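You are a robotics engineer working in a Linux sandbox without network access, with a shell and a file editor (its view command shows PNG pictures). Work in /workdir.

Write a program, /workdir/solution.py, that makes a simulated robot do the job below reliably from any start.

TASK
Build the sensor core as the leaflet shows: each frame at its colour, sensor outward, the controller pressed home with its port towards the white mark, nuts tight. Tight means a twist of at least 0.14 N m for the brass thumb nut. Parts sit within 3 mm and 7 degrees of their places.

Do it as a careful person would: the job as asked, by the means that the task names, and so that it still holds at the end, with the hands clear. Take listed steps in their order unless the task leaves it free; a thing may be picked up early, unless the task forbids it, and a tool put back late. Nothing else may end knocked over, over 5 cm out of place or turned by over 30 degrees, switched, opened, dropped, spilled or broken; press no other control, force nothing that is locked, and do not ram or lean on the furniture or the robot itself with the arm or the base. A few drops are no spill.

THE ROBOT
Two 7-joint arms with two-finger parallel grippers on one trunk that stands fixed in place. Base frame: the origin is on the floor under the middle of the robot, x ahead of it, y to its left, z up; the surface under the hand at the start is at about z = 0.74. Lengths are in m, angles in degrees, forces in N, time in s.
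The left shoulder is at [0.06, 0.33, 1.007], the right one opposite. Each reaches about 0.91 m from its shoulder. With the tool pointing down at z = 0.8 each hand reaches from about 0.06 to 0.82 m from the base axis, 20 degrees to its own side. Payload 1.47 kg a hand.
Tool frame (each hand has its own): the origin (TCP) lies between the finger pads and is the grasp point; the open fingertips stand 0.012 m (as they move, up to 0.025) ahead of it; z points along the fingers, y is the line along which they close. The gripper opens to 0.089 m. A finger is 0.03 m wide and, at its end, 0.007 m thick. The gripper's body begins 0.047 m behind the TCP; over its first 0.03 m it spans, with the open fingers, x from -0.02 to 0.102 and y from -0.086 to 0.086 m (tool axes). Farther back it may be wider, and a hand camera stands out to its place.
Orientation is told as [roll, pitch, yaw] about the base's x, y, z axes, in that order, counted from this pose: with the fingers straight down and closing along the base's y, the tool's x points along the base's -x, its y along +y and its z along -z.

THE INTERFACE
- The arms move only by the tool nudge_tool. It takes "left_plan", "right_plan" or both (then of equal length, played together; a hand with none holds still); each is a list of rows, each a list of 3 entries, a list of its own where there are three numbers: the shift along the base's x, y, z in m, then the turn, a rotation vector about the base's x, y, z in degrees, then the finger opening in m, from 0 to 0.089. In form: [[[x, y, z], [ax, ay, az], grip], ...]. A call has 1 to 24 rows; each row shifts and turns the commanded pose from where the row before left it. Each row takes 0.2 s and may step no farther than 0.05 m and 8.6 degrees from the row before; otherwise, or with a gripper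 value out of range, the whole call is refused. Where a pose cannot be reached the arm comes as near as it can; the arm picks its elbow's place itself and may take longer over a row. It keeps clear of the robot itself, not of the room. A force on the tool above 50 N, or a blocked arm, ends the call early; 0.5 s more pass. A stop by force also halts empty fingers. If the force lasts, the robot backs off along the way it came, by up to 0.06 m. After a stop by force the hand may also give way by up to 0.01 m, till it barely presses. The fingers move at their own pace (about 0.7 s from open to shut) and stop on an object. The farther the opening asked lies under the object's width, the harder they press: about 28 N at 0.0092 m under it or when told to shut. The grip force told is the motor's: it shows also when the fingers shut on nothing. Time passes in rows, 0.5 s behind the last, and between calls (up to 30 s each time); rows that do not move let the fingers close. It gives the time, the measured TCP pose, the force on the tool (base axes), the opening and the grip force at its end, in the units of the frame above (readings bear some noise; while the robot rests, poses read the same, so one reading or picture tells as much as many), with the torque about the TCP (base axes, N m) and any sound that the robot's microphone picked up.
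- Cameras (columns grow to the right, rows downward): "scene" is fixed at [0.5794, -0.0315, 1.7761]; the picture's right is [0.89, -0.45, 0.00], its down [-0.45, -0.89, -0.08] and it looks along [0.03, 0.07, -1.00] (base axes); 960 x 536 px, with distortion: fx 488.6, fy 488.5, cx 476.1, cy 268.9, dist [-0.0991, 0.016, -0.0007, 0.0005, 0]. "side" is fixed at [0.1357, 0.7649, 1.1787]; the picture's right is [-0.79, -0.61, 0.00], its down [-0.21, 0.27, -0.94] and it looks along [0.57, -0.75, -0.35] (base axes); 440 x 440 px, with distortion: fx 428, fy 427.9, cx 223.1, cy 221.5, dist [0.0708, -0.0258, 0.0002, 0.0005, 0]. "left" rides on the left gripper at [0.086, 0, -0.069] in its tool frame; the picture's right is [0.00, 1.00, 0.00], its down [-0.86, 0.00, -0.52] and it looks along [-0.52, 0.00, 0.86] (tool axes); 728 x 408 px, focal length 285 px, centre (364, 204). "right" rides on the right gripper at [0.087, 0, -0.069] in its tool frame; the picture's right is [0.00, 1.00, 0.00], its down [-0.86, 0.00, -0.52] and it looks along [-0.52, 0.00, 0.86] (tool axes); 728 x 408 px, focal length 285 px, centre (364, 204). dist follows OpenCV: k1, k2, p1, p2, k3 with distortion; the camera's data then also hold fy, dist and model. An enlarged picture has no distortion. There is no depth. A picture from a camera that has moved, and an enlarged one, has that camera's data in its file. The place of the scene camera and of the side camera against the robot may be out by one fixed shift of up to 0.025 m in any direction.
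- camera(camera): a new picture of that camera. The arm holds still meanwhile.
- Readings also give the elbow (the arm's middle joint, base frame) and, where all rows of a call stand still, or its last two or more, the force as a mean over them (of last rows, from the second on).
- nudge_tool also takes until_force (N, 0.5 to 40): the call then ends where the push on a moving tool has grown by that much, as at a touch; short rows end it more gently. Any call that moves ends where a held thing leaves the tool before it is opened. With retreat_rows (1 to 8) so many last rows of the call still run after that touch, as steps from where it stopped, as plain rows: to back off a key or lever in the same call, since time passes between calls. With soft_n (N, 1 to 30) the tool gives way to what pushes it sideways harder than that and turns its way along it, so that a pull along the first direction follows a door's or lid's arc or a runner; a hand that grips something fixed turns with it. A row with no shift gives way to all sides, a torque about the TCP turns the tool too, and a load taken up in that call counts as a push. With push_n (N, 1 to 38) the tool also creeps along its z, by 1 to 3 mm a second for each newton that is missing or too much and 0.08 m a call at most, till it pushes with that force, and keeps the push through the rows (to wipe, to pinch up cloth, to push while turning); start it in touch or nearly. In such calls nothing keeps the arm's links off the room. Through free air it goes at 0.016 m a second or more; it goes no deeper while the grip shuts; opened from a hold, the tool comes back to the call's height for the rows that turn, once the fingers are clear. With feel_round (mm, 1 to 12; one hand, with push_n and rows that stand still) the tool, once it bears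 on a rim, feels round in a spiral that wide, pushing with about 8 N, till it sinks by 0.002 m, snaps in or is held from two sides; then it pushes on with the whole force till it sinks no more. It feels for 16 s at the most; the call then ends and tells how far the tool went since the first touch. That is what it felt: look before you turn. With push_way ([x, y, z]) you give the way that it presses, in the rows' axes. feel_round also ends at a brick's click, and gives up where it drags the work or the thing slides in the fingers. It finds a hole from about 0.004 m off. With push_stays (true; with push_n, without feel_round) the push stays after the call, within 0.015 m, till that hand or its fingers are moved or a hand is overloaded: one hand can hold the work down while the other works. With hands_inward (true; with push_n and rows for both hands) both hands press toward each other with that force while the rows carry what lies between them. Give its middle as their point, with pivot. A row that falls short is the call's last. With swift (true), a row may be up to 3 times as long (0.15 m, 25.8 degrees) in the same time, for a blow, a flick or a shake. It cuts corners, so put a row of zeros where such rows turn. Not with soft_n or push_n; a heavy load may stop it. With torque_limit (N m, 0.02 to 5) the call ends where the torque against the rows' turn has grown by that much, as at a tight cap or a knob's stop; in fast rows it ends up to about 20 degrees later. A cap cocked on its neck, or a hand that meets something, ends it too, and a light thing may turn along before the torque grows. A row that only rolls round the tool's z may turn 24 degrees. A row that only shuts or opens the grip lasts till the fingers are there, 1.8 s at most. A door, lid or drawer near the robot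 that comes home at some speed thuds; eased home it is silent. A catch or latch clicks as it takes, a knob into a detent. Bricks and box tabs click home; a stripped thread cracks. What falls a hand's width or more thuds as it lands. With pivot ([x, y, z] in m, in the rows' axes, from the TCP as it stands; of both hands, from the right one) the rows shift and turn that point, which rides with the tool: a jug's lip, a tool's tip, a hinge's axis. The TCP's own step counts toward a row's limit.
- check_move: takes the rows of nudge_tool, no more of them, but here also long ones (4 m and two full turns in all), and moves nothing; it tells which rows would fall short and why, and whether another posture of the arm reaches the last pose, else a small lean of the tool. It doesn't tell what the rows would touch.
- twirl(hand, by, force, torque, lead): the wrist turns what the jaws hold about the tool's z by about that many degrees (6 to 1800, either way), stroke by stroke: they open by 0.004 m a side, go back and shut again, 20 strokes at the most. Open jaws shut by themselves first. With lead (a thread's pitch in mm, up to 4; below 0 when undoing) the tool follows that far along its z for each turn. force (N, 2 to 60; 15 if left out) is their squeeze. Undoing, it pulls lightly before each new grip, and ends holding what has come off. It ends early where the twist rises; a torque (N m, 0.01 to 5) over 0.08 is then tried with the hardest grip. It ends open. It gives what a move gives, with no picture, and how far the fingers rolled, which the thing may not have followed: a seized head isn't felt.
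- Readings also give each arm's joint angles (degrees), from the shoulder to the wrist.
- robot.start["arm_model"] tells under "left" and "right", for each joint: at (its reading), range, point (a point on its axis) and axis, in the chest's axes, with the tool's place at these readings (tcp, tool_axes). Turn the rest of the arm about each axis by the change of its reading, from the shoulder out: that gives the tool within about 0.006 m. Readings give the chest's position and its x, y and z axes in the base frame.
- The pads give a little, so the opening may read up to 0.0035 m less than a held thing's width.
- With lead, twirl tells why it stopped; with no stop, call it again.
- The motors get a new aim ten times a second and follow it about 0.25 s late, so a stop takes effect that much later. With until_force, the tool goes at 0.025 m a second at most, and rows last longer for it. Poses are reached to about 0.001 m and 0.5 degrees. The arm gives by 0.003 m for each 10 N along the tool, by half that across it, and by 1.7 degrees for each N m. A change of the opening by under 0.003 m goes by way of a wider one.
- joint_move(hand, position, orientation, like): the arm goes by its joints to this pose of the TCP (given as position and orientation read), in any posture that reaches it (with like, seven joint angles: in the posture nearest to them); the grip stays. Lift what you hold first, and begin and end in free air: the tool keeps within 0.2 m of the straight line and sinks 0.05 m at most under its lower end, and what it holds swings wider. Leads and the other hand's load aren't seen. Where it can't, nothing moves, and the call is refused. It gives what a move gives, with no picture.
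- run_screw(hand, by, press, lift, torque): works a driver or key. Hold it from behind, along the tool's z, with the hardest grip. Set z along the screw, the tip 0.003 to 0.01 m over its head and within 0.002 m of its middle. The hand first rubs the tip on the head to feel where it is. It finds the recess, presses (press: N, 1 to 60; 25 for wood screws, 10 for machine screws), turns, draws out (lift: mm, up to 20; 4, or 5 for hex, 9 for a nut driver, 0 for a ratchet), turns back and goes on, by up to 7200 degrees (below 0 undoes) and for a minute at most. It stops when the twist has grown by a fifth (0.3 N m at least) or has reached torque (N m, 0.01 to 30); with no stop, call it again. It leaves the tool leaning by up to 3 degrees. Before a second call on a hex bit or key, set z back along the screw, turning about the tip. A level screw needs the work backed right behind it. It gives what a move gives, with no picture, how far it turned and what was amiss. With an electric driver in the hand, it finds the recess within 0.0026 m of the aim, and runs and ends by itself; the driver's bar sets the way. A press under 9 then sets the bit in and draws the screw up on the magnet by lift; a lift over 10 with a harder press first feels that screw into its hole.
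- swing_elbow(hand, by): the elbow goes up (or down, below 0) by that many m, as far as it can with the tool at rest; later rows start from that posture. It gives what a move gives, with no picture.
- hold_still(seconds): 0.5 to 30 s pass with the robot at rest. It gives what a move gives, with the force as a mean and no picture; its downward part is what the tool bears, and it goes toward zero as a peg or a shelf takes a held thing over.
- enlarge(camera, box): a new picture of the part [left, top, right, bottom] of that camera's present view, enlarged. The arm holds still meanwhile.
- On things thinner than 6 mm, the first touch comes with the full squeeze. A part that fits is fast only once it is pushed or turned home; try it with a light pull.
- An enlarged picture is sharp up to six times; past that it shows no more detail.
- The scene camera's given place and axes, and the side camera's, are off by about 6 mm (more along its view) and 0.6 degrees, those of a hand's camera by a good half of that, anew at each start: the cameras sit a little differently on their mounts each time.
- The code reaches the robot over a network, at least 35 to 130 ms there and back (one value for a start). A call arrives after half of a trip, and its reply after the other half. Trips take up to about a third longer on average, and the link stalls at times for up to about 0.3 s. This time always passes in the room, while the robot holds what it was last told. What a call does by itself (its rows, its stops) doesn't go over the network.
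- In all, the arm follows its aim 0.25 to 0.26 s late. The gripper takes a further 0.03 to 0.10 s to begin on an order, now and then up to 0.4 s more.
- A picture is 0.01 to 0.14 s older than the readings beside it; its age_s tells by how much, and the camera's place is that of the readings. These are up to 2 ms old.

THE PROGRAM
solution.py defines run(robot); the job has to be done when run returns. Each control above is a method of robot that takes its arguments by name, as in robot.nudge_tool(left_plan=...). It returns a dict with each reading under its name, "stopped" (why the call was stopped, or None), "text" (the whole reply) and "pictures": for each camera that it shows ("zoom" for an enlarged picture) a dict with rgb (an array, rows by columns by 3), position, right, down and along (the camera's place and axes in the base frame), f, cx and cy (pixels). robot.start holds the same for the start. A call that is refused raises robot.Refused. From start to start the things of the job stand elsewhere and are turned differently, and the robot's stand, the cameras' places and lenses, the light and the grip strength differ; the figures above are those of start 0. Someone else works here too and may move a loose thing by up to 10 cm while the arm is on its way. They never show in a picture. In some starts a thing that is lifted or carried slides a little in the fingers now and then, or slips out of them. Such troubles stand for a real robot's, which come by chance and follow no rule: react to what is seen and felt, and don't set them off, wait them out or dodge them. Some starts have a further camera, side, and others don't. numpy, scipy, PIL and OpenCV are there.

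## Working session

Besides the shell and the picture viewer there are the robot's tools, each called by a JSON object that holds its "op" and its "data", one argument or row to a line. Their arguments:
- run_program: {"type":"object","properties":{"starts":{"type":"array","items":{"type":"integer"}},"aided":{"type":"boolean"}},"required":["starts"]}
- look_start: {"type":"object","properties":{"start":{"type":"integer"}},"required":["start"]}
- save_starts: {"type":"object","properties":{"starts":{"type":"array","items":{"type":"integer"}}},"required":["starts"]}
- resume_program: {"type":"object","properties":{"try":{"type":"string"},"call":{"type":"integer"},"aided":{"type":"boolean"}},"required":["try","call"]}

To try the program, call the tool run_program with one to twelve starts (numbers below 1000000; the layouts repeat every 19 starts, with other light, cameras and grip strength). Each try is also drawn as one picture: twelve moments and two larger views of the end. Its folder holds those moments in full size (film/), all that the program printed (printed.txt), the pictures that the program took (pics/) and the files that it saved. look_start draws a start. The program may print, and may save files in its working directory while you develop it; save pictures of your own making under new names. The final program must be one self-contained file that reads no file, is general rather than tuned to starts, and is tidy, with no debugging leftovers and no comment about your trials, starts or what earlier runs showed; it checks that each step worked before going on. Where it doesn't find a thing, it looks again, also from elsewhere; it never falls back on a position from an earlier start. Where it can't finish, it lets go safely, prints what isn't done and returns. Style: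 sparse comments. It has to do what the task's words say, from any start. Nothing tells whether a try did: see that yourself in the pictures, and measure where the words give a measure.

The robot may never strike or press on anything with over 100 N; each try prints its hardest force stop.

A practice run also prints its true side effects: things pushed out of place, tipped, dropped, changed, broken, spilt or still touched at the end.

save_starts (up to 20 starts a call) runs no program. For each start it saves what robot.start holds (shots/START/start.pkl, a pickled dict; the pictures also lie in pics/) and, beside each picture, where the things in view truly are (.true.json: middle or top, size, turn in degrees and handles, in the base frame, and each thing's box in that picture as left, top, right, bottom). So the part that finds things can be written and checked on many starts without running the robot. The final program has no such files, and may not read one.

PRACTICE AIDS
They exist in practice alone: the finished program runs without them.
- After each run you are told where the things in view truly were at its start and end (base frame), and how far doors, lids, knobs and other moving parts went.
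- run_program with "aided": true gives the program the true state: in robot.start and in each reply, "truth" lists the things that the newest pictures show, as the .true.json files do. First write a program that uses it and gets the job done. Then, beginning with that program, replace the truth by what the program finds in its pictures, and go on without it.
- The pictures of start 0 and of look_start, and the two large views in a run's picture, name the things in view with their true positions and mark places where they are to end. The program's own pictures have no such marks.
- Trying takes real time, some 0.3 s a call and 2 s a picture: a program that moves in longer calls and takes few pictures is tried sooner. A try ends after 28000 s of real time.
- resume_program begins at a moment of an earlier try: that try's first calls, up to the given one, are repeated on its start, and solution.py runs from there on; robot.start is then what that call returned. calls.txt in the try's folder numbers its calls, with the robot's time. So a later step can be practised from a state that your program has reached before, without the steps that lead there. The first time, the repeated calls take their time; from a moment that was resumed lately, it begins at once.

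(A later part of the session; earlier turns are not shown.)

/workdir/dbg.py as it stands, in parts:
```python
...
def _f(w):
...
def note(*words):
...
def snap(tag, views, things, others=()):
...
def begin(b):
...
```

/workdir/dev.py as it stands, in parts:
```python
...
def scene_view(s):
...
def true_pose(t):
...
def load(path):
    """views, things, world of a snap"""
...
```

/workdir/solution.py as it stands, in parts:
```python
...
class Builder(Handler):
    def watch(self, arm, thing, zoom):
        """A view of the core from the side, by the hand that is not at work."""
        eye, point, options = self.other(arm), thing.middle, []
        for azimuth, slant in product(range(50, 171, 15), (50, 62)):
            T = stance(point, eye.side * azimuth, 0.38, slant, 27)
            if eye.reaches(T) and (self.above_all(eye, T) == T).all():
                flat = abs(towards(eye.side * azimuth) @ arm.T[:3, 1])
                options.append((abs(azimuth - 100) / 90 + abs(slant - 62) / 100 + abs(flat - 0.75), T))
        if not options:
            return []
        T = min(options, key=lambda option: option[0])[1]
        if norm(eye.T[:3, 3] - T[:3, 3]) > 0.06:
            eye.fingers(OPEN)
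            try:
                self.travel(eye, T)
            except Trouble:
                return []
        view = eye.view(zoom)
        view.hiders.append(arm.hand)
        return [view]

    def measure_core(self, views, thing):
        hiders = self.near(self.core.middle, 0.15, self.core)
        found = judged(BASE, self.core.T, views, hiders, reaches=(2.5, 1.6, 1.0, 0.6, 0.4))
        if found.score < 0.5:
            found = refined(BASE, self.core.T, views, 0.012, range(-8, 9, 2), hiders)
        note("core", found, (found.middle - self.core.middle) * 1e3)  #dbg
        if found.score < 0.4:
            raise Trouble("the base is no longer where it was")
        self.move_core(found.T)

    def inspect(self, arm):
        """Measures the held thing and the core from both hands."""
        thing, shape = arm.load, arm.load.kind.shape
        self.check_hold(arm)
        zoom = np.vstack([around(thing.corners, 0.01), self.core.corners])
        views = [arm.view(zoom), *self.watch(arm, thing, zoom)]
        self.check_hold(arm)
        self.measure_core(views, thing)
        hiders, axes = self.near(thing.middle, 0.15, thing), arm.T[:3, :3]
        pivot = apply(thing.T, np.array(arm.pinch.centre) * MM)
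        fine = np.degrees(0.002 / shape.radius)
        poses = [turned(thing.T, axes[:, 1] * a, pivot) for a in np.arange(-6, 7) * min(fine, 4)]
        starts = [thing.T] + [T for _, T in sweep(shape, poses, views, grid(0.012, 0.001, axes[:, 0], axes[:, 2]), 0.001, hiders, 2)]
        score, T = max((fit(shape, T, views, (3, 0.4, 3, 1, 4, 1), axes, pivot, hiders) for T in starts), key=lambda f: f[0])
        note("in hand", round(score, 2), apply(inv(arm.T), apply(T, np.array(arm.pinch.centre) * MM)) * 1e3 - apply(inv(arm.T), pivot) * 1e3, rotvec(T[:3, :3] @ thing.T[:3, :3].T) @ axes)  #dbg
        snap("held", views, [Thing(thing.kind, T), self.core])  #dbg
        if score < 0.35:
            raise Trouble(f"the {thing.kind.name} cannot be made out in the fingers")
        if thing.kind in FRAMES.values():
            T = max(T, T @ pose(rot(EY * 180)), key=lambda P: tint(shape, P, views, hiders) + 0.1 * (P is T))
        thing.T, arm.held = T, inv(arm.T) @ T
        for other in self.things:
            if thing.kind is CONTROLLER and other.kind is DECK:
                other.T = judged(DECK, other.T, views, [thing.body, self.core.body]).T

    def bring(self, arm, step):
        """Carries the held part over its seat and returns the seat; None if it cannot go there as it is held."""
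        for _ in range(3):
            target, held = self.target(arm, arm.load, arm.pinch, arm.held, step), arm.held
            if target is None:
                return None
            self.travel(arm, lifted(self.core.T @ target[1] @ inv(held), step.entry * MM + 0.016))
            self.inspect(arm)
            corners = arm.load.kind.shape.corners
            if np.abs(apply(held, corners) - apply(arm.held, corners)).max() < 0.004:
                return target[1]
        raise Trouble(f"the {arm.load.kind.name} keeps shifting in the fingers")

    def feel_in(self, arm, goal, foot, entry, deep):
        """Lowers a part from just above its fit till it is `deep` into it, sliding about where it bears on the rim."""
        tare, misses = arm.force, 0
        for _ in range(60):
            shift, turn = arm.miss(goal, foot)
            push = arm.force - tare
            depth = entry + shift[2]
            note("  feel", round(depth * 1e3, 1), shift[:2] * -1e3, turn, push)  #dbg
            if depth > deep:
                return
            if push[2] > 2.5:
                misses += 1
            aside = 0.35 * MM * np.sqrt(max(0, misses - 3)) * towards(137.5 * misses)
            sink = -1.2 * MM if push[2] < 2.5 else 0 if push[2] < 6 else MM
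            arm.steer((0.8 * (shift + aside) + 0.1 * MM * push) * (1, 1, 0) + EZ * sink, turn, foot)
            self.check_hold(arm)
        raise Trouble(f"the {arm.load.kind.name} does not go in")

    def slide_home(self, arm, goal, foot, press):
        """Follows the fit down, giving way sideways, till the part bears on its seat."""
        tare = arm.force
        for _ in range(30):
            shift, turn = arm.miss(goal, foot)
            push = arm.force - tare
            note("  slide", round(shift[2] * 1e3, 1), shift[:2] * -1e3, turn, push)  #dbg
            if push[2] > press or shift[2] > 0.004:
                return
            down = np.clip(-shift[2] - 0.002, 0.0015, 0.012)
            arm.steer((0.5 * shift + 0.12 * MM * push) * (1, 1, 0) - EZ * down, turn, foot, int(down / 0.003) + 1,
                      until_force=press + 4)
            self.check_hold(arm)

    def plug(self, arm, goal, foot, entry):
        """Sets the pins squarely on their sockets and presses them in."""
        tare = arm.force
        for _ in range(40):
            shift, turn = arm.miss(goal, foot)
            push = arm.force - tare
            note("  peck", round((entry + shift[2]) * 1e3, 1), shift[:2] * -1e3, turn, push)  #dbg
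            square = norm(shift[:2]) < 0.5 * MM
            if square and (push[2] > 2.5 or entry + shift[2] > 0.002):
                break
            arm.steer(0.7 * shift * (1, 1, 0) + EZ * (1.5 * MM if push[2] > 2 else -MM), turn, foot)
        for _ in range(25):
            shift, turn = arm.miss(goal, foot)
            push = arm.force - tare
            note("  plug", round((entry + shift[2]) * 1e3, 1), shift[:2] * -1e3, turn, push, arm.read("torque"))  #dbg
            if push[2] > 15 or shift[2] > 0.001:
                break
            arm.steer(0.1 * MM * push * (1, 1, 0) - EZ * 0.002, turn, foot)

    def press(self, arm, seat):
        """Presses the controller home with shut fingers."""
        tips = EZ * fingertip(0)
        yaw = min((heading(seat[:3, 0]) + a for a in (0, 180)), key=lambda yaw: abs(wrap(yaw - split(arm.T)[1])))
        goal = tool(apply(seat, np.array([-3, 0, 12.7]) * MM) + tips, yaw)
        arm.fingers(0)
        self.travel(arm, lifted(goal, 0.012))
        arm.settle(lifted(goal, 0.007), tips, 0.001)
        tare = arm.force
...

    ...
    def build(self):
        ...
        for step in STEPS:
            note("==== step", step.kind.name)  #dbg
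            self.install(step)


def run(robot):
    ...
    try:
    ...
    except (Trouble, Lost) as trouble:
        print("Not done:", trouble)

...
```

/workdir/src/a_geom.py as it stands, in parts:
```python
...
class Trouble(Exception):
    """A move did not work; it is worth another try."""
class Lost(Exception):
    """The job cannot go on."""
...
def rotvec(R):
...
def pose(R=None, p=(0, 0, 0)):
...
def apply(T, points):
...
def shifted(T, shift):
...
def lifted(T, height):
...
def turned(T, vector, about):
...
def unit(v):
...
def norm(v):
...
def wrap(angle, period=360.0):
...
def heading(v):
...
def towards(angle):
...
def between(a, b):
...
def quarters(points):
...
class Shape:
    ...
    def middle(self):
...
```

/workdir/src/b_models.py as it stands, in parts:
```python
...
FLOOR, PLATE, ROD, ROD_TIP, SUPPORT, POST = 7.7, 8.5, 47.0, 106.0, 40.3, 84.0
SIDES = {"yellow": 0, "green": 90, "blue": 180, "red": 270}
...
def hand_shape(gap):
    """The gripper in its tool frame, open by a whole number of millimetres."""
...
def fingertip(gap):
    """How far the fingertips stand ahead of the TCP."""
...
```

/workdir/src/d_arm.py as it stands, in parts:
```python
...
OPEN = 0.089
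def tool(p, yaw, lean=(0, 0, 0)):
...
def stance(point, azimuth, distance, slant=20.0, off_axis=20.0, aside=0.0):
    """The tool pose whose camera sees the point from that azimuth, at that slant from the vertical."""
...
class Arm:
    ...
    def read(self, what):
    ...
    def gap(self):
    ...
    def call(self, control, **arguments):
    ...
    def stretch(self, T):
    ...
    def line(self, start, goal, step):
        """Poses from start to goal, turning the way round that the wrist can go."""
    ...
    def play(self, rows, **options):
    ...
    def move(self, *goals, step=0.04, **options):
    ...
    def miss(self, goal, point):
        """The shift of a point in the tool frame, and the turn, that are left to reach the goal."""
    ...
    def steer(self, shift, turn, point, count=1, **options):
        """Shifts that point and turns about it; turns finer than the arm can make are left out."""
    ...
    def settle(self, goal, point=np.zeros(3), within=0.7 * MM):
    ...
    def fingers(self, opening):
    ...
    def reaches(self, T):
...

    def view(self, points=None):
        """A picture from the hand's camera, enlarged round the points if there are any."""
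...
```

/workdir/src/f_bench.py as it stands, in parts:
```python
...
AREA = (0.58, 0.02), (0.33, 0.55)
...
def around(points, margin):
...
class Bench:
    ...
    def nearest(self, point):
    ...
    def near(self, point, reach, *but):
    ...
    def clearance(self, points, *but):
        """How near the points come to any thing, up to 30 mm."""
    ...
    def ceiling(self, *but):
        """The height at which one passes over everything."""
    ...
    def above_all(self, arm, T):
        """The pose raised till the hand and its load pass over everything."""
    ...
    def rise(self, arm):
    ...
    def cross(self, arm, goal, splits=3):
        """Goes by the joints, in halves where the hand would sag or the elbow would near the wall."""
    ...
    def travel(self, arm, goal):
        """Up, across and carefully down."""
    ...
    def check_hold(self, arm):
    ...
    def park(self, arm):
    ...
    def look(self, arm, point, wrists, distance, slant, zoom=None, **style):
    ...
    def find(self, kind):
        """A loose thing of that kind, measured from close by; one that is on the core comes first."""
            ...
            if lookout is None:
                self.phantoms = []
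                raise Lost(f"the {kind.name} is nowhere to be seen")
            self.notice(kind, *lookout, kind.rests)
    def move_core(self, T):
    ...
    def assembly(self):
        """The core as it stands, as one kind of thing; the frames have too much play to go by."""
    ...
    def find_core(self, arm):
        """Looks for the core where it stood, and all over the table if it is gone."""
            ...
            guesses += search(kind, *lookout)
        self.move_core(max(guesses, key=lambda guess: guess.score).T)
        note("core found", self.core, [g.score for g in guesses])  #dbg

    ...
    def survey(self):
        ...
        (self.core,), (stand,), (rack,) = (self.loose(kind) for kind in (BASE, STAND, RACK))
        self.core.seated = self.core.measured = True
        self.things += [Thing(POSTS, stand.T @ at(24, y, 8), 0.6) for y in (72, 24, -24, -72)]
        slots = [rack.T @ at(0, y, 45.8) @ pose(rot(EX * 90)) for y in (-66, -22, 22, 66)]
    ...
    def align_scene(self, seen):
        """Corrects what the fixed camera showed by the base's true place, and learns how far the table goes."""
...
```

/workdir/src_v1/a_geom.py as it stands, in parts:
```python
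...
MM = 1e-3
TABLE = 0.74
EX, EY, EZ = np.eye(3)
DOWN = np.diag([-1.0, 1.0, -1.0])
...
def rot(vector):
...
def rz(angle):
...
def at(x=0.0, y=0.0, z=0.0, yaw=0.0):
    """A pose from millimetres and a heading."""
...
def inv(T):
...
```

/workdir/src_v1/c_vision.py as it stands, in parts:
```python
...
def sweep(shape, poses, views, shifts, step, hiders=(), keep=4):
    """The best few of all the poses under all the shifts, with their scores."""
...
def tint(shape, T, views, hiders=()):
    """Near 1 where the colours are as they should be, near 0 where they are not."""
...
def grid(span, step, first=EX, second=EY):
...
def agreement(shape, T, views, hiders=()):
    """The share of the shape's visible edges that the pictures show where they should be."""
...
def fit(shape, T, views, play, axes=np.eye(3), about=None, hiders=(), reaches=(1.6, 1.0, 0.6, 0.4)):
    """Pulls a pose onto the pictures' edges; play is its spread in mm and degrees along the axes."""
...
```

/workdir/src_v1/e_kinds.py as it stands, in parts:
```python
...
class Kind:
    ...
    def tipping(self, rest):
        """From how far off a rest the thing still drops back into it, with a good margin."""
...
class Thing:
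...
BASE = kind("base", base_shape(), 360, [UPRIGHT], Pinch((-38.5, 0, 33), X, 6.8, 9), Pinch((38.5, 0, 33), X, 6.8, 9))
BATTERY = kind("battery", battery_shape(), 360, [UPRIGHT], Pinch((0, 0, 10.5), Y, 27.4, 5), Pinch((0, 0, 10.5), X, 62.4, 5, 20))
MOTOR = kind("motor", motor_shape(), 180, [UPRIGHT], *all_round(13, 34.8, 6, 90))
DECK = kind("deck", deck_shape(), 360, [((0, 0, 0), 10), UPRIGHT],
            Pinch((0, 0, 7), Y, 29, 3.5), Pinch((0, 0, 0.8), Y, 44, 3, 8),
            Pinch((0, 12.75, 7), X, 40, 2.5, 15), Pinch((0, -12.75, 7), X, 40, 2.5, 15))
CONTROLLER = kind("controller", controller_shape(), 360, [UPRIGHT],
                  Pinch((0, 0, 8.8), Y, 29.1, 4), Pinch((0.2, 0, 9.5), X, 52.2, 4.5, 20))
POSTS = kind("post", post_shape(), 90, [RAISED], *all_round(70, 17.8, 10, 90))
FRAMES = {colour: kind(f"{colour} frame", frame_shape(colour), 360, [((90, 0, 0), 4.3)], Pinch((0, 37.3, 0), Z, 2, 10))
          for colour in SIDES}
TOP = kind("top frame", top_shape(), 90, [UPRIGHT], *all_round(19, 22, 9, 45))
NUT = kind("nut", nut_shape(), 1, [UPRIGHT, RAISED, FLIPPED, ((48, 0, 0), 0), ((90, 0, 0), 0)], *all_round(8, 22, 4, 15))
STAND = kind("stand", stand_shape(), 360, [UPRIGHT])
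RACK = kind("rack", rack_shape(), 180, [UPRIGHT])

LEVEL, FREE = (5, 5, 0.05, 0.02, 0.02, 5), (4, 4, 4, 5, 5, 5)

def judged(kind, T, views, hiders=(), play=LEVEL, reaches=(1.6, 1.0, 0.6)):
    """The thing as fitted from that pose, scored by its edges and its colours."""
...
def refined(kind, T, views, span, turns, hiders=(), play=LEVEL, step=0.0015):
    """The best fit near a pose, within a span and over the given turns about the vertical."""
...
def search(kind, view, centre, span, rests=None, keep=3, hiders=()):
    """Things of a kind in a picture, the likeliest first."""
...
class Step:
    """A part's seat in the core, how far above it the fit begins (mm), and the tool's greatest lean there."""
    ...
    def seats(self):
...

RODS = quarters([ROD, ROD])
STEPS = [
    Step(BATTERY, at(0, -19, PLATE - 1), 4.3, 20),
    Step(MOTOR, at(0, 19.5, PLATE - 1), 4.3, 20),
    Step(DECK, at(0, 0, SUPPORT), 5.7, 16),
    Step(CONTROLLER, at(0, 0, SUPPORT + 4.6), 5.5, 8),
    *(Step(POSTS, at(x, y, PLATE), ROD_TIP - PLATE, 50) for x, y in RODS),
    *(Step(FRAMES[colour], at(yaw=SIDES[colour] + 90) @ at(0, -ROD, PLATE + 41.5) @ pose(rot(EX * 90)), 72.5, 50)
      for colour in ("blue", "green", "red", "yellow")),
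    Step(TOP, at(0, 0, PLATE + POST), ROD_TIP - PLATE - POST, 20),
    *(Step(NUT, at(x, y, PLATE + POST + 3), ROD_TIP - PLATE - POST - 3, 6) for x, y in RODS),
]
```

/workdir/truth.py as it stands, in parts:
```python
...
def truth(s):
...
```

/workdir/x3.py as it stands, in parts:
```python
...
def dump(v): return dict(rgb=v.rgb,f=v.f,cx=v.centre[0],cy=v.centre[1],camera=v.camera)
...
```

```bash
cd /workdir && cat > src/g_hands.py <<'E'

# ---------------------------------------------------------------- handling things

SPARE, RELEASE = 14 * MM, 8 * MM
LEANS = (0, 7, -7, 14, -14, 21, -21, 28, -28, 36, -36, 45, -45, 60, -60)
STILL = np.zeros(3)


@dataclass(eq=False)
class Grasp:
    """`held` is the thing's pose in the tool frame."""
    arm: Arm
    pinch: Pinch
    held: np.ndarray
    cost: float


def lean_of(T):
    return between(T[:3, 2], -EZ)


def upturn(kind, T):
    """By how many degrees a thing is tipped from the way it should stand."""
    return between(T[2, :3], kind.rests[0][2, :3])


def hand_points(T, opening):
    points = apply(T, hand_shape(round(min(opening, OPEN) / MM)).skin)
    return points[points[:, 2] < TABLE + 0.16]


def strain(arm, T):
    return 40 * max(0, arm.stretch(T) - 0.4)


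class Handler(Bench):
    """Picks things up and puts them down."""

    def __init__(self, robot):
        super().__init__(robot)
        self.tried = []

    def grasps(self, thing):
        """The ways in which a hand can reach round the thing as it lies, the plainest first."""
        height = self.ceiling(thing) - thing.corners[:, 2].min()
        pinches = [pinch for pinch in thing.kind.pinches if abs(thing.T[2, :3] @ pinch.across) < 0.15]
        ways = [(abs(lean) + 40 * (1 - share) + 2 * abs(aside) + pinch.cost, pinch, flip, lean, share, aside)
                for pinch, flip, lean, share, aside in product(pinches, (1, -1), LEANS, (1, 0.55, 0), (0, 5, -5, 10, -10))]
        for cost, pinch, flip, lean, share, aside in sorted(ways, key=lambda way: way[0]):
            y = flip * thing.T[:3, :3] @ pinch.across
            z = rot(y * lean) @ unit(y * y[2] - EZ)
            x = np.cross(y, z)
            tips = apply(thing.T, np.array(pinch.centre) * MM) + (z * pinch.depth * share + x * aside) * MM
            T = pose(np.c_[x, y, z], tips - z * fingertip(pinch.width * MM))
            if apply(T, hand_shape(round(pinch.width)).corners)[:, 2].min() > TABLE + 0.0015:
                yield from (Grasp(arm, pinch, inv(T) @ thing.T, cost) for arm in self.arms if arm.works(T, height))

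    def room(self, thing, grasp):
        """The open hand's distance from the other things, or -1 if it would be on the thing itself."""
        points = hand_points(thing.T @ inv(grasp.held), grasp.pinch.width * MM + SPARE)
        if thing.kind.shape.gap(apply(inv(thing.T), points)) < 0.001:
            return -1
        return self.clearance(points, thing)

    def target(self, arm, thing, pinch, held, step):
        """The best of the part's like seats for a hand that holds it so, with its cost; or None."""
        home, shape = self.core.T @ step.seat, thing.kind.shape
        lean = lean_of(home @ inv(held))
        if lean > step.lean + 1 or thing.kind is NUT and norm(apply(held, shape.middle)[:2]) > 0.003:
            return None
        height = max(step.entry * MM + 0.016, self.ceiling(thing) - apply(home, shape.corners)[:, 2].min())
        poses = [(seat, self.core.T @ seat @ inv(held)) for seat in step.seats()]
        options = [(2 * lean + abs(arm.wrist(T) - 170) / 30 + strain(arm, T), seat, T)
                   for seat, T in poses if arm.works(T, height)]
        for cost, seat, T in sorted(options, key=lambda option: option[0]):
            if self.clearance(hand_points(T, pinch.width * MM + RELEASE), thing) > 0.001:
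                return cost, seat
        return None

    def laying(self, kind, pinch, held):
        """The best way to lay down a thing held so: the cost, and the tool's pose over the origin."""
        options, hand = [], hand_shape(round(pinch.width))
        upright = np.degrees(np.arctan2(*(held[:3, :3] @ kind.rests[0][2, :3])[[0, 2]] * (1, -1)))
        for lean in (*range(-30, 66, 5), np.clip(upright, -30, 65)):
            T = pose(rot(-EY * lean) @ DOWN)
            part = T @ held
            low = apply(part, kind.shape.corners)[:, 2].min()
            fall = max(0, low + 0.0015 - apply(T, hand.corners)[:, 2].min())
            off, rest = min(((between(part[2, :3], rest[2, :3]), rest) for rest in kind.stable), key=lambda o: o[0])
            if fall < 0.004 and off < kind.tipping(rest):
                cost = abs(lean) / 2 + 2 * off + 8000 * fall + 3 * upturn(kind, rest)
                options.append((cost, shifted(T, (*-apply(part, kind.shape.middle)[:2], TABLE + fall - low))))
        return min(options, key=lambda option: option[0], default=None)

    def choose(self, thing, step):
        """A grasp that takes the thing to its seat, or else to where it can be gripped anew."""
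        best = (np.inf, None)
        for detour in (0, 100):
            for grasp in self.grasps(thing):
                if grasp.cost + detour >= best[0]:
                    break
                onward = (self.laying(thing.kind, grasp.pinch, grasp.held) if detour
                          else self.target(grasp.arm, thing, grasp.pinch, grasp.held, step))
                if onward is None:
                    continue
                cost = grasp.cost + detour + onward[0] + strain(grasp.arm, thing.T @ inv(grasp.held))
                cost += 25 * sum(np.abs(grasp.held - held).max() < 0.1 for held in self.tried)
                if cost < best[0] and (room := self.room(thing, grasp)) > 0.0015:
                    best = min(best, (cost + 4000 * max(0, 0.008 - room), grasp), key=lambda option: option[0])
        if best[1] is None:
            raise Trouble(f"the {thing.kind.name} cannot be gripped where it lies")
        note("grasp", best[1].arm.name, round(best[0]), best[1].cost, best[1].pinch, thing.T @ inv(best[1].held))  #dbg
        return best[1]

    def pick(self, thing, grasp):
        arm, pinch = grasp.arm, grasp.pinch
        self.park(self.other(arm))
        self.rise(arm)
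        arm.fingers(pinch.width * MM + SPARE)
        self.travel(arm, self.above_all(arm, thing.T @ inv(grasp.held)))
        view = arm.view(around(thing.corners, 0.008))
        score, T = fit(thing.kind.shape, thing.T, [view], (1, 1, 0.01, 0.01, 0.01, 0.5),
                       hiders=self.near(thing.middle, 0.1, thing))
        note("before pick", score, (T - thing.T)[:3, 3] * 1e3)  #dbg
        snap("pick", [view], [Thing(thing.kind, T)])  #dbg
        if score < 0.3:
            raise Trouble(f"the {thing.kind.name} is no longer where it was")
        thing.T = T
        self.tried.append(grasp.held)
        goal, tips = thing.T @ inv(grasp.held), EZ * fingertip(pinch.width * MM)
        over = min(0.03, thing.corners[:, 2].max() + 0.006 - apply(goal, arm.hand[0].corners)[:, 2].min())
        stopped = arm.move(lifted(goal, over), step=0.01, until_force=8)
        if not stopped:
            arm.settle(lifted(goal, over), tips, 0.001)
            stopped = arm.steer(*arm.miss(lifted(goal, 0.001), tips), tips, int(over / 0.003) + 1, until_force=6)
        if stopped and arm.miss(goal, tips)[0][2] < -0.002:
            raise Trouble(f"the fingers met something beside the {thing.kind.name}")
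        arm.settle(goal, tips)
        note("at grasp", *arm.miss(goal, tips), arm.force)  #dbg
        arm.fingers(0)
        note("gripped", arm.gap * 1e3, arm.force)  #dbg
        if not -0.0045 < arm.gap - pinch.width * MM < 0.003 or arm.gap < 0.0006:
            raise Trouble(f"the fingers did not close on the {thing.kind.name}")
        held = inv(arm.T) @ thing.T
        across, centre = held[:3, :3] @ pinch.across, apply(held, np.array(pinch.centre) * MM)
        held = turned(held, np.degrees(np.cross(across, EY * np.sign(across[1]))), centre)
        arm.load, arm.pinch, arm.held = thing, pinch, shifted(held, -EY * centre[1])

    def lift(self, arm, height=0.025):
        stopped = arm.move(lifted(arm.aim, height), step=0.005, until_force=25)
        note("lifted", arm.gap * 1e3, arm.force)  #dbg
        self.check_hold(arm)
        if stopped:
            raise Trouble(f"the {arm.load.kind.name} does not come free")

    def release(self, arm):
        arm.load.T = arm.T @ arm.held
        arm.load = None
        self.withdraw(arm, arm.pinch.width * MM + RELEASE)

    def withdraw(self, arm, opening):
        arm.fingers(opening)
        arm.move(lifted(arm.aim, 0.03), step=0.008)
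        self.rise(arm)

    def lower(self, arm, goal):
        """Brings a held thing from just over the table down on to it and lets go."""
        self.check_hold(arm)
        arm.settle(lifted(goal, 0.015), within=0.0015)
        if not arm.steer(-EZ * 0.018, STILL, STILL, 12, until_force=4):
            arm.steer(-EZ * 0.004, STILL, STILL, 3, until_force=4)
        note("laid", *arm.miss(goal, np.zeros(3)), arm.force)  #dbg
        self.release(arm)

    def set_down(self, arm):
        """Lays the held thing on a free spot that both hands reach."""
        thing = arm.load
        laying = self.laying(thing.kind, arm.pinch, arm.held)
        if laying is None:
            raise Trouble(f"the {thing.kind.name} cannot be laid down")
        options = []
        for x, y in product(np.arange(0.36, 0.68, 0.02), np.arange(-0.36, 0.37, 0.02)):
            spot = np.array([x, y, TABLE + 0.005])
            room = self.clearance(spot + grid(thing.kind.shape.radius + 0.02, 0.008), thing)
            if room > 0.004:
                far = max(norm(other.shoulder - spot) for other in self.arms)
                options.append((0.5 * norm(spot - thing.middle) + 3 * max(0, far - 0.66) - 6 * room, x, y))
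        for _, x, y in sorted(options)[:80]:
            azimuth = heading((x, y, 0) - arm.shoulder)
            for wrist in (90, 60, 120, 270, 240, 300, 180, 35):
                T = pose(rz(azimuth + arm.side * wrist), (x, y, 0)) @ laying[1]
                if arm.works(T, 0.14) and self.clearance(hand_points(T, arm.gap + SPARE), thing) > 0.012:
                    self.travel(arm, lifted(T, 0.015))
                    return self.lower(arm, T)
        raise Trouble(f"there is no room to lay the {thing.kind.name} down")

    def core_site(self):
        """Where the base should stand for the hands to build on it; None if it does well where it is."""
        core = self.core
        supplies = [[t.middle for t in self.things if t.kind in kinds] for kinds in ([POSTS], FRAMES.values())]

        def fault(T):
            rods = apply(T, np.c_[RODS, [0] * 4] * MM)
            able = [a for a in self.arms if np.linalg.norm((rods - a.shoulder)[:, :2], axis=1).max() < 0.675]
            served = [any(all(norm((p - a.shoulder)[:2]) < 0.69 for p in group) for a in able) for group in supplies]
            return 0.12 * (2 - len(able)) + served.count(False)

        best, options = (fault(core.T), None), []
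        for x, y, turn in product(np.arange(0.38, 0.62, 0.01), np.arange(-0.2, 0.21, 0.01), (0, 20, -20, 40, -40)):
            T = pose(rz(turn) @ core.T[:3, :3], (x, y, TABLE))
            options.append((fault(T) + 0.3 * norm(T[:3, 3] - core.T[:3, 3]) + abs(turn) / 4000 + 0.02, T))
        for cost, T in sorted(options, key=lambda option: option[0]):
            if cost >= best[0]:
                break
            room = self.clearance(apply(T, FOOT), core)
            if room > 0.008 and cost + 3 * (0.03 - room) < best[0]:
                best = cost + 3 * (0.03 - room), T
        note("core to", best)  #dbg
        return best[1]

    def place_core(self, arm):
        """Brings the base to where the hands can build on it, close over the table if the way is free."""
        core = self.core
        if not core.measured:
            self.find_core(arm)
        site = self.core_site()
        if site is None:
            return
        grasps = (grasp for hand in (arm, self.other(arm)) for grasp in self.grasps(core) if grasp.arm is hand
                  and hand.works(site @ inv(grasp.held), 0.13) and self.room(core, grasp) > 0.002)
        grasp = next(grasps, None)
        if grasp is None:
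            raise Trouble("the base cannot be gripped where it stands")
        arm, core.measured = grasp.arm, False
        self.pick(core, grasp)
        self.lift(arm, 0.015)
        goal = site @ inv(arm.held)
        way = [np.vstack([hand_points(T, arm.gap), apply(lifted(T, -0.015) @ arm.held, FOOT)])
               for T in arm.line(arm.aim, lifted(goal, 0.015), 0.01)]
        if min(self.clearance(points, core) for points in way) < 0.004 or arm.move(lifted(goal, 0.015), step=0.015):
            self.check_hold(arm)
            self.travel(arm, lifted(goal, 0.015))
        self.lower(arm, goal)
E
cat > src/h_build.py <<'E'

# ---------------------------------------------------------------- building

TIGHT = 0.22


class Builder(Handler):
    def watch(self, arm, thing, zoom):
        """A view of the core from the side, by the hand that is not at work."""
        eye, point, options = self.other(arm), thing.middle, []
        for azimuth, slant in product(range(50, 171, 15), (50, 62)):
            T = stance(point, eye.side * azimuth, 0.38, slant, 27)
            if eye.reaches(T) and (self.above_all(eye, T) == T).all():
                flat = abs(towards(eye.side * azimuth) @ arm.T[:3, 1])
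                options.append((abs(azimuth - 100) / 90 + abs(slant - 62) / 100 + abs(flat - 0.75), T))
        if not options:
            return []
        T = min(options, key=lambda option: option[0])[1]
        if norm(eye.T[:3, 3] - T[:3, 3]) > 0.06:
            if eye.grip < OPEN:
                eye.fingers(OPEN)
            try:
                self.travel(eye, T)
            except Trouble:
                return []
        view = eye.view(zoom)
        view.hiders.append(arm.hand)
        return [view]

    def views(self, arm, thing):
        zoom = np.vstack([around(thing.corners, 0.01), self.core.corners])
        return [arm.view(zoom), *self.watch(arm, thing, zoom)]

    def measure_core(self, views):
        kind = self.assembly()
        hiders = self.near(self.core.middle, 0.15, *(thing for thing in self.things if thing.seated))
        score, T = fit(kind.shape, self.core.T, views, LEVEL, hiders=hiders, reaches=(2.5, 1.6, 1.0, 0.6, 0.4))
        if score < 0.45:
            T = refined(kind, self.core.T, views, 0.012, range(-8, 9, 2), hiders).T
            score = agreement(kind.shape, T, views, hiders)
        note("core", round(score, 2), T, (T - self.core.T)[:3, 3] * 1e3)  #dbg
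        self.core.measured = score > 0.35
        if not self.core.measured:
            snap("core", views, [Thing(kind, T)])  #dbg
            raise Trouble("the base is no longer where it was")
        self.move_core(T)

    def inspect(self, arm):
        """Measures the held thing and the core from both hands."""
        thing, shape = arm.load, arm.load.kind.shape
        self.check_hold(arm)
        views = self.views(arm, thing)
        self.check_hold(arm)
        self.measure_core(views)
        hiders, axes = self.near(thing.middle, 0.15, thing), arm.T[:3, :3]
        pivot = apply(thing.T, np.array(arm.pinch.centre) * MM)
        fine = min(4, np.degrees(0.002 / shape.radius))
        score, T = 0, thing.T
        for turns, span in ((6, 0.012), (18, 0.02)):
            poses = [turned(thing.T, axes[:, 1] * fine * k, pivot) for k in range(-turns, turns + 1)]
            found = sweep(shape, poses, views, grid(span, 0.001, axes[:, 0], axes[:, 2]), 0.001, hiders, 2)
            score, T = max((fit(shape, P, views, (3, 0.4, 3, 1, 4, 1), axes, pivot, hiders)
                            for P in (T, *(P for _, P in found))), key=lambda f: f[0])
            if score > 0.45:
                break
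        note("in hand", round(score, 2), apply(inv(arm.T), apply(T, np.array(arm.pinch.centre) * MM)) * 1e3 - apply(inv(arm.T), pivot) * 1e3, rotvec(T[:3, :3] @ thing.T[:3, :3].T) @ axes)  #dbg
        snap("held", views, [Thing(thing.kind, T), self.core])  #dbg
        if score < 0.35:
            raise Trouble(f"the {thing.kind.name} cannot be made out in the fingers")
        if thing.kind in FRAMES.values():
            T = max(T, T @ pose(rot(EY * 180)), key=lambda P: tint(shape, P, views, hiders) + 0.1 * (P is T))
        if thing.kind is NUT and between(T[:3, 2], -axes[:, 2]) < 6:
            T = turned(T, np.degrees(np.cross(axes[:, 2], T[:3, 2])), apply(T, shape.middle))
        thing.T, arm.held = T, inv(arm.T) @ T
        for other in self.things:
            if thing.kind is CONTROLLER and other.kind is DECK:
                other.T = judged(DECK, other.T, views, [thing.body, self.core.body]).T

    def home(self, step, seat=None):
        """Where a part belongs; the controller goes by the deck, which has some play."""
        core = self.core.T
        if step.kind is CONTROLLER:
            core = next(thing.T for thing in self.things if thing.kind is DECK) @ inv(STEPS[2].seat)
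        return core @ (step.seat if seat is None else seat)

    def sits(self, thing, step, high=1.6):
        """Whether the thing is in its place, or at most so many millimetres over it."""
        home = self.home(step)
        shift, turn = thing.middle - apply(home, thing.kind.shape.middle), (inv(home) @ thing.T)[:3, :3]
        note("  off", shift * 1e3, between(turn[:, 2], EZ), wrap(heading(turn[:, 0]), thing.kind.period))  #dbg
        return (norm(shift[:2]) < 0.002 and -0.0025 < shift[2] < high * MM
                and between(turn[:, 2], EZ) < 6 and abs(wrap(heading(turn[:, 0]), thing.kind.period)) < 6)

    def bring(self, arm, step):
        """Carries the held part over its seat and returns the seat; None if it cannot go there as it is held."""
        for _ in range(3):
            target, held = self.target(arm, arm.load, arm.pinch, arm.held, step), arm.held
            if target is None:
                return None
            self.travel(arm, lifted(self.core.T @ target[1] @ inv(held), step.entry * MM + 0.016))
            self.inspect(arm)
            corners = arm.load.kind.shape.corners
            if np.abs(apply(held, corners) - apply(arm.held, corners)).max() < 0.003:
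                return target[1]
        raise Trouble(f"the {arm.load.kind.name} keeps shifting in the fingers")

    def feel_in(self, arm, goal, foot, entry, deep):
        """Lowers a part from just above its fit till it is `deep` into it, sliding about where it bears on the rim."""
        tare, misses = arm.force, 0
        for _ in range(45):
            shift, turn = arm.miss(goal, foot)
            push = arm.force - tare
            note("  feel", round((entry + shift[2]) * 1e3, 1), shift[:2] * -1e3, turn, push)  #dbg
            if entry + shift[2] > deep:
                return
            misses += push[2] > 2.5
            aside = 0.35 * MM * np.sqrt(max(0, misses - 3)) * towards(137.5 * misses)
            sink = -1.2 * MM if push[2] < 2.5 else 0 if push[2] < 6 else MM
            arm.steer((0.8 * (shift + aside) + 0.1 * MM * push) * (1, 1, 0) + EZ * sink, turn, foot)
            self.check_hold(arm)
        raise Trouble(f"the {arm.load.kind.name} does not go in")

    def slide_home(self, arm, goal, foot, tare):
        """Follows the fit down, giving way sideways, till the part bears on its seat."""
        stride = 0.009
        for _ in range(25):
            shift, turn = arm.miss(goal, foot)
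            push = arm.force - tare
            note("  slide", round(shift[2] * 1e3, 1), shift[:2] * -1e3, turn, push)  #dbg
            if push[2] > (5 if shift[2] > -0.002 else 12) or shift[2] > 0.01:
                return
            down = np.clip(-shift[2] - 0.002, 0.0015, stride)
            stopped = arm.steer((0.5 * shift + 0.12 * MM * push) * (1, 1, 0) - EZ * down, turn, foot,
                                int(down / 0.004) + 1, until_force=8)
            stride = 0.004 if stopped else min(2 * stride, 0.024)
            self.check_hold(arm)

    def plug(self, arm, goal, foot, entry):
        """Sets the pins squarely on their sockets and presses them in."""
        tare = arm.force
        for _ in range(40):
            shift, turn = arm.miss(goal, foot)
            push = arm.force - tare
            note("  peck", round((entry + shift[2]) * 1e3, 1), shift[:2] * -1e3, turn, push)  #dbg
            square = norm(shift[:2]) < 0.5 * MM
            if square and (push[2] > 2.5 or entry + shift[2] > 0.002):
                break
            arm.steer(0.7 * shift * (1, 1, 0) + EZ * (1.5 * MM if push[2] > 2 else -MM), turn, foot)
        for _ in range(25):
            shift, turn = arm.miss(goal, foot)
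            push = arm.force - tare
            note("  plug", round((entry + shift[2]) * 1e3, 1), shift[:2] * -1e3, turn, push, arm.read("torque"))  #dbg
            if push[2] > 15 or shift[2] > 0.001:
                break
            arm.steer(0.1 * MM * push * (1, 1, 0) - EZ * 0.002, turn, foot)

    def press(self, arm, home):
        """Presses the controller home with shut fingers."""
        tips = EZ * fingertip(0)
        goals = [tool(apply(home, np.array([-3, 0, 12.7]) * MM) + tips, heading(home[:3, 0]) + a) for a in (0, 180)]
        goal = min(goals, key=lambda T: abs(arm.wrist(T) - arm.wrist(arm.T)) + 500 * (not arm.reaches(T)))
        arm.fingers(0)
        self.travel(arm, lifted(goal, 0.012))
        arm.settle(lifted(goal, 0.007), tips, 0.001)
        tare = arm.force
        for _ in range(14):
            shift, turn = arm.miss(goal, tips)
            push = arm.force - tare
            note("  press", shift * -1e3, push)  #dbg
            if push[2] > 24:
                break
            arm.steer(0.1 * MM * push * (1, 1, 0) - EZ * 0.003, turn, tips, 2)
        arm.steer(EZ * 0.03, STILL, tips, 4)
        self.rise(arm)
        arm.fingers(0.05)

    def start_nut(self, arm, goal, foot, entry, tare):
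        """Lowers the nut over the rod's tip till it bears on the thread."""
        for _ in range(12):
            shift, turn = arm.miss(goal, foot)
            push = arm.force - tare
            note("  nut", round((entry + shift[2]) * 1e3, 1), shift[:2] * -1e3, turn, push)  #dbg
            if entry + shift[2] > 0.007:
                break
            if push[2] > 4:
                return
            arm.steer((0.5 * shift + 0.1 * MM * push) * (1, 1, 0) - EZ * 0.001, turn, foot)
            self.check_hold(arm)
        raise Trouble("the nut missed its rod")

    def tighten(self, arm, step):
        """Turns the nut in the fingers down its rod till it is tight."""
        nut, arm.load = arm.load, None
        for by in (900, 900, 720, 540):
            reply = arm.call("twirl", hand=arm.name, by=by, lead=1, torque=TIGHT)
            note("twirl", arm.T, arm.wrist(arm.T), reply.get("fingers rolled"), reply["stopped"])  #dbg
            if reply["stopped"]:
                break
        nut.T, arm.aim = self.home(step), arm.T
        self.withdraw(arm, 0.034)
        if "torque asked for" not in (reply["stopped"] or ""):
            raise Trouble("the nut is not tight")

    def insert(self, arm, step, seat):
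        thing, entry = arm.load, step.entry * MM
        goal = self.home(step, seat) @ inv(arm.held)
        foot = apply(arm.held, (0, -0.03, 0) if thing.kind in FRAMES.values() else STILL)
        arm.steer(*arm.miss(lifted(goal, entry + 0.003), foot), foot, 4, until_force=6)
        arm.settle(lifted(goal, entry + 0.002), foot)
        self.check_hold(arm)
        tare = arm.force
        if thing.kind is CONTROLLER:
            self.plug(arm, goal, foot, entry)
        elif thing.kind is NUT:
            self.feel_in(arm, goal, foot, entry, 0.002)
            self.start_nut(arm, goal, foot, entry, tare)
            return self.tighten(arm, step)
        else:
            self.feel_in(arm, goal, foot, entry, 0.003)
            self.slide_home(arm, goal, foot, tare)
        self.release(arm)

    def confirm(self, arm, thing, step, high=1.6):
        """Makes sure that the thing is in its place, looking from other sides before it says no."""
        shape = thing.kind.shape
        for wrists in (None, ((60, 45), (170, 140, 300))):
            views = self.views(arm, thing) if wrists is None else [
                self.look(arm, thing.middle, side, 0.26, 35, around(self.core.corners, 0.015)) for side in wrists]
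            self.measure_core(views)
            hiders = self.near(thing.middle, 0.15, thing)
            home = min((self.home(step, seat) for seat in step.seats()), key=lambda T: norm((T - thing.T)[:3, :3]))
            (_, raised), = sweep(shape, [home], views, np.outer(np.arange(30) * MM, EZ), MM, hiders, 1)
            score, T = max((fit(shape, P, views, (1.5, 1.5, 2, 2, 2, 2), hiders=hiders) for P in (home, raised, thing.T)),
                           key=lambda f: f[0])
            note("confirm", round(score, 2), T)  #dbg
            snap("confirm", views, [Thing(thing.kind, T), self.core])  #dbg
            if score > 0.3:
                thing.T = T
                if self.sits(thing, step, high):
                    return
        raise Trouble(f"the {thing.kind.name} is not in its place")

    def attempt(self, step):
        """One go at a part, from wherever it now is; tells whether it is in."""
        kind, arm = step.kind, next((arm for arm in self.arms if arm.load), None)
        if not self.core.measured:
            self.find_core(self.other(arm) if arm else self.nearest(self.core.middle))
        thing = arm.load if arm else self.find(kind)
        begun = not arm and self.sits(thing, step, step.entry if kind in (NUT, CONTROLLER) else 1.6)
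        if not arm and (kind is NUT or not begun):
            grasp = self.choose(thing, step)
            arm = grasp.arm
            self.pick(thing, grasp)
            if begun:
                self.tighten(arm, step)
            else:
                self.lift(arm)
        arm = arm or self.nearest(thing.middle)
        if arm.load:
            seat = self.bring(arm, step)
            if seat is None:
                self.set_down(arm)
                return False
            self.insert(arm, step, seat)
        if kind is CONTROLLER:
            self.confirm(arm, thing, step, step.entry + 1)
            self.press(arm, self.home(step))
        self.confirm(arm, thing, step)
        thing.seated = True
        return True

    def recover(self, lay_down):
        """Gets the hands clear after a move that did not work."""
        for arm in self.arms:
            arm.aim = arm.T
            if arm.load and arm.holds:
                try:
                    self.lift(arm)
                    self.rise(arm)
                    if lay_down(arm.load):
                        self.set_down(arm)
                    continue
                except Trouble as trouble:
                    print(f"Also, {trouble}.")
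                    if arm.load and arm.holds and arm.load.corners[:, 2].min() > self.ceiling(arm.load) - 0.01:
                        continue
            arm.load = None
            if arm.T[2, 3] < self.above_all(arm, arm.T)[2, 3] - 0.003:
                self.withdraw(arm, max(arm.grip, arm.gap + RELEASE))

    def persist(self, action, *arguments, tries=4):
        """Repeats an action till it goes through; a part is gripped anew after every second failure."""
        self.tried = []
        for count in range(tries):
            try:
                if action(*arguments) is not False:
                    return
            except Trouble as trouble:
                print(f"Trying again: {trouble}.")
                note("TROUBLE", trouble)  #dbg
                self.recover(lambda thing: thing is self.core or count % 2 and thing.kind not in FRAMES.values())
        raise Lost("trying again did not help")

    def prepare(self):
        self.persist(self.survey)
        seen, arm = self.core.T, self.nearest(self.core.middle)
        self.persist(self.calibrate, arm)
        self.align_scene(seen)
        self.persist(self.sort_frames)
        self.persist(self.place_core, arm)
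        self.persist(self.calibrate, self.other(arm))

    def finish(self):
        self.recover(lambda thing: True)
        for arm in self.arms:
            if not arm.load:
                self.park(arm)


def run(robot):
    builder, left = Builder(robot), list(STEPS)
    begin(builder)  #dbg
    try:
        builder.prepare()
        left = only(builder, left)  #dbg
        while left:
            note("==== step", left[0].kind.name)  #dbg
            builder.persist(builder.attempt, left[0], tries=9)
            left.pop(0)
    except (Lost, robot.Refused) as why:
        print(f"Stopped: {why}.")
    try:
        builder.finish()
    except (Trouble, robot.Refused) as why:
        print(f"The hands are not parked: {why}.")
    print("Not done: " + ", ".join(step.kind.name for step in left) if left else "The sensor core is built.")
E
python3 - <<'E'
def sub(f,a,b,n=1):
    s=open(f).read();assert s.count(a)>=1,(f,a);open(f,'w').write(s.replace(a,b) if n==0 else s.replace(a,b,n))
f='src/d_arm.py'
sub(f,'''    def view(self, points=None):''','''    def works(self, T, height):
        return self.reaches(T) and self.reaches(lifted(T, height))

    def view(self, points=None):''')
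f='src/e_kinds.py'
sub(f,"LEVEL, FREE = (5, 5, 0.05, 0.02, 0.02, 5)","LEVEL, FREE = (5, 5, 0.01, 0.002, 0.002, 5)")
s=open(f).read();a=s.index("RODS = quarters")
s=s[:a]+'''RODS = quarters([ROD, ROD])
FOOT = np.array([(x, y, 0.006) for x, y in product(np.linspace(-0.07, 0.07, 15), repeat=2)])
STEPS = [
    Step(BATTERY, at(0, -19, FLOOR), 4.1, 20),
    Step(MOTOR, at(0, 19.5, FLOOR - 0.3), 4.4, 20),
    Step(DECK, at(0, 0, SUPPORT), 5.7, 16),
    Step(CONTROLLER, at(0, 0, SUPPORT + 3.9), 6.2, 8),
    *(Step(POSTS, at(x, y, FLOOR), ROD_TIP - FLOOR, 50) for x, y in RODS),
    *(Step(FRAMES[colour], at(yaw=SIDES[colour] + 90) @ at(0, -ROD, FLOOR + 41.8) @ pose(rot(EX * 90)), 72.2, 50)
      for colour in ("blue", "green", "red", "yellow")),
    Step(TOP, at(0, 0, FLOOR + POST), ROD_TIP - FLOOR - POST, 20),
    *(Step(NUT, at(x, y, FLOOR + POST + 3), ROD_TIP - FLOOR - POST - 3, 1) for x, y in RODS),
]
'''
open(f,'w').write(s)
f='src/f_bench.py'
sub(f,'''                self.phantoms = []
                raise Lost(f"the {kind.name} is nowhere to be seen")''','''                doubts, self.phantoms = self.phantoms, []
                raise (Trouble if doubts else Lost)(f"the {kind.name} is nowhere to be seen")''')
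sub(f,'''        note("core found"''','''        self.core.measured = True
        note("core found"''')
sub(f,'''        self.move_core(max(guesses, key=lambda guess: guess.score).T)
''','''        self.move_core(max(guesses, key=lambda guess: guess.score).T)
''')
open('dbg.py','a').write('''def only(b, steps): return steps
''')
E
./mk
```

```text
(no output)
```

```bash
cd /workdir && cat > worlds.py <<'E'
from dev import *
from dev import _f
W={}
for s in range(19):
    v=scene_view(s);things=[];K={'base':BASE,'post':POSTS,'battery':BATTERY,'motor':MOTOR,'deck':DECK,'top':TOP,'nut':NUT,**FRAMES}
    for t in truth(s):
        try: n,T=true_pose(t)
        except KeyError: continue
        if n=='nut' and t['tilt']>20: T=None if t['tilt']<100 else pose(rot(EX*180),(*t['centre'][:2],TABLE+.0128))
        if T is not None and all(norm(o.T[:3,3]-T[:3,3])>.005 for o in things): things.append(Thing(K[n],T,.8,True))
    base=[t for t in things if t.kind is BASE][0]
    sh=base.T[:3,3]-search(BASE,v,base.middle[:2],.04)[0].T[:3,3] if s not in () else 0
    if norm(sh)>.03: sh=np.zeros(3)
    v.camera=shifted(v.camera,sh)
    posts=np.array([t.T[:3,3] for t in things if t.kind is POSTS]);fr=[t for t in things if t.kind in FRAMES.values()]
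    d=unit(posts[posts[:,1].argmax()]-posts[posts[:,1].argmin()]);yaw=heading(d)-90
    things.append(Thing(STAND,pose(rz(yaw),(*posts.mean(0)[:2],TABLE))@at(-24),.8,True))
    things.append(Thing(RACK,pose(rz(heading(fr[0].T[:3,0])),(*np.mean([f.T[:3,3] for f in fr],0)[:2],TABLE)),.8,True))
    new=lambda t:all(norm((t.middle-o.middle)[:2])>.02 or o.kind is STAND for o in things)
    c=[t for t in search(CONTROLLER,v,*AREA,keep=4) if new(t)][:1];things+=c
    miss=4-sum(t.kind is NUT for t in things)
    n=[]
    for t in search(NUT,v,*AREA,NUT.rests,keep=8):
        if new(t) and len(n)<miss: n.append(t);things.append(t)
    print(s,len(posts),len(fr),_f(c),_f(n),flush=True)
    W[s]=[(t.kind.name,t.T) for t in things]
pickle.dump(W,open('worlds.pkl','wb'))
E
time python3 worlds.py
```

```text
0 4 4 [<controller (808.4,93.9,740.0|9.0) s0.68>] [<nut (802.5,-250.2,748.0|-0.2) s0.88> <nut (583.1,-236.0,745.9|-82.1 t48.0) s0.82>]
1 4 4 [<controller (706.0,49.0,740.0|25.1) s0.62>] [<nut (508.8,-332.7,745.9|122.9 t48.0) s0.50>]
2 4 4 [<controller (716.2,-12.7,740.0|128.5) s0.62>] [<nut (516.0,-332.1,740.0|0.0) s0.88>]
3 4 4 [<controller (660.1,-10.4,740.0|70.9) s0.59>] [<nut (555.0,-312.4,740.0|-0.1) s0.82>]
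4 4 4 [<controller (690.8,43.4,740.0|6.7) s0.70>] [<nut (456.3,-256.4,740.0|0.1) s0.83> <nut (533.3,-184.4,745.9|110.0 t48.0) s0.62>]
5 4 4 [<controller (640.9,134.6,740.0|133.5) s0.68>] [<nut (607.5,-120.5,740.0|-0.3) s0.85>]
6 4 4 [<controller (778.2,-75.7,740.0|-100.2) s0.74>] [<nut (864.7,-28.4,750.9|127.4 t90.0) s0.44>]
7 4 4 [<controller (828.2,-62.8,740.0|-176.4) s0.69>] [<nut (477.9,-216.4,748.0|-0.0) s0.73>]
8 4 4 [<controller (693.6,94.5,740.0|150.5) s0.68>] [<nut (514.6,-274.3,745.9|-155.2 t48.0) s0.42>]
9 4 4 [<controller (713.0,49.4,740.0|51.4) s0.68>] [<nut (715.6,296.7,745.9|-48.5 t48.0) s0.59>]
10 4 4 [<controller (699.0,131.4,740.0|61.0) s0.72>] [<nut (371.1,-193.3,740.0|-0.1) s0.88>]
11 4 4 [<controller (650.0,-109.3,740.0|-170.4) s0.72>] [<nut (576.7,-352.6,740.0|-0.2) s0.82>]
12 4 4 [<controller (739.6,31.4,740.0|107.7) s0.70>] [<nut (690.4,-315.3,748.0|-0.1) s0.82> <nut (524.7,-242.6,745.9|101.6 t48.0) s0.74>]
13 4 4 [<controller (698.3,8.7,740.0|-162.1) s0.71>] [<nut (378.4,-262.7,740.0|0.8) s0.80>]
14 4 4 [<controller (735.6,-8.8,740.0|158.3) s0.68>] [<nut (699.9,372.3,745.9|-50.5 t48.0) s0.56>]
15 4 4 [<controller (654.3,-20.5,740.0|127.3) s0.65>] [<nut (507.7,79.4,750.9|-26.4 t90.0) s0.47>]
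16 4 4 [<controller (697.3,-77.3,740.0|-12.5) s0.64>] [<nut (677.7,-476.1,740.0|-0.1) s0.87>]
17 4 4 [<controller (650.1,18.4,740.0|-11.1) s0.71>] [<nut (430.3,-120.0,740.0|0.0) s0.84>]
18 4 4 [<controller (699.1,161.7,740.0|-98.5) s0.64>] [<nut (404.8,-301.2,740.0|0.8) s0.87>]
real	1m52.132s
user	1m51.792s
sys	0m2.525s
```

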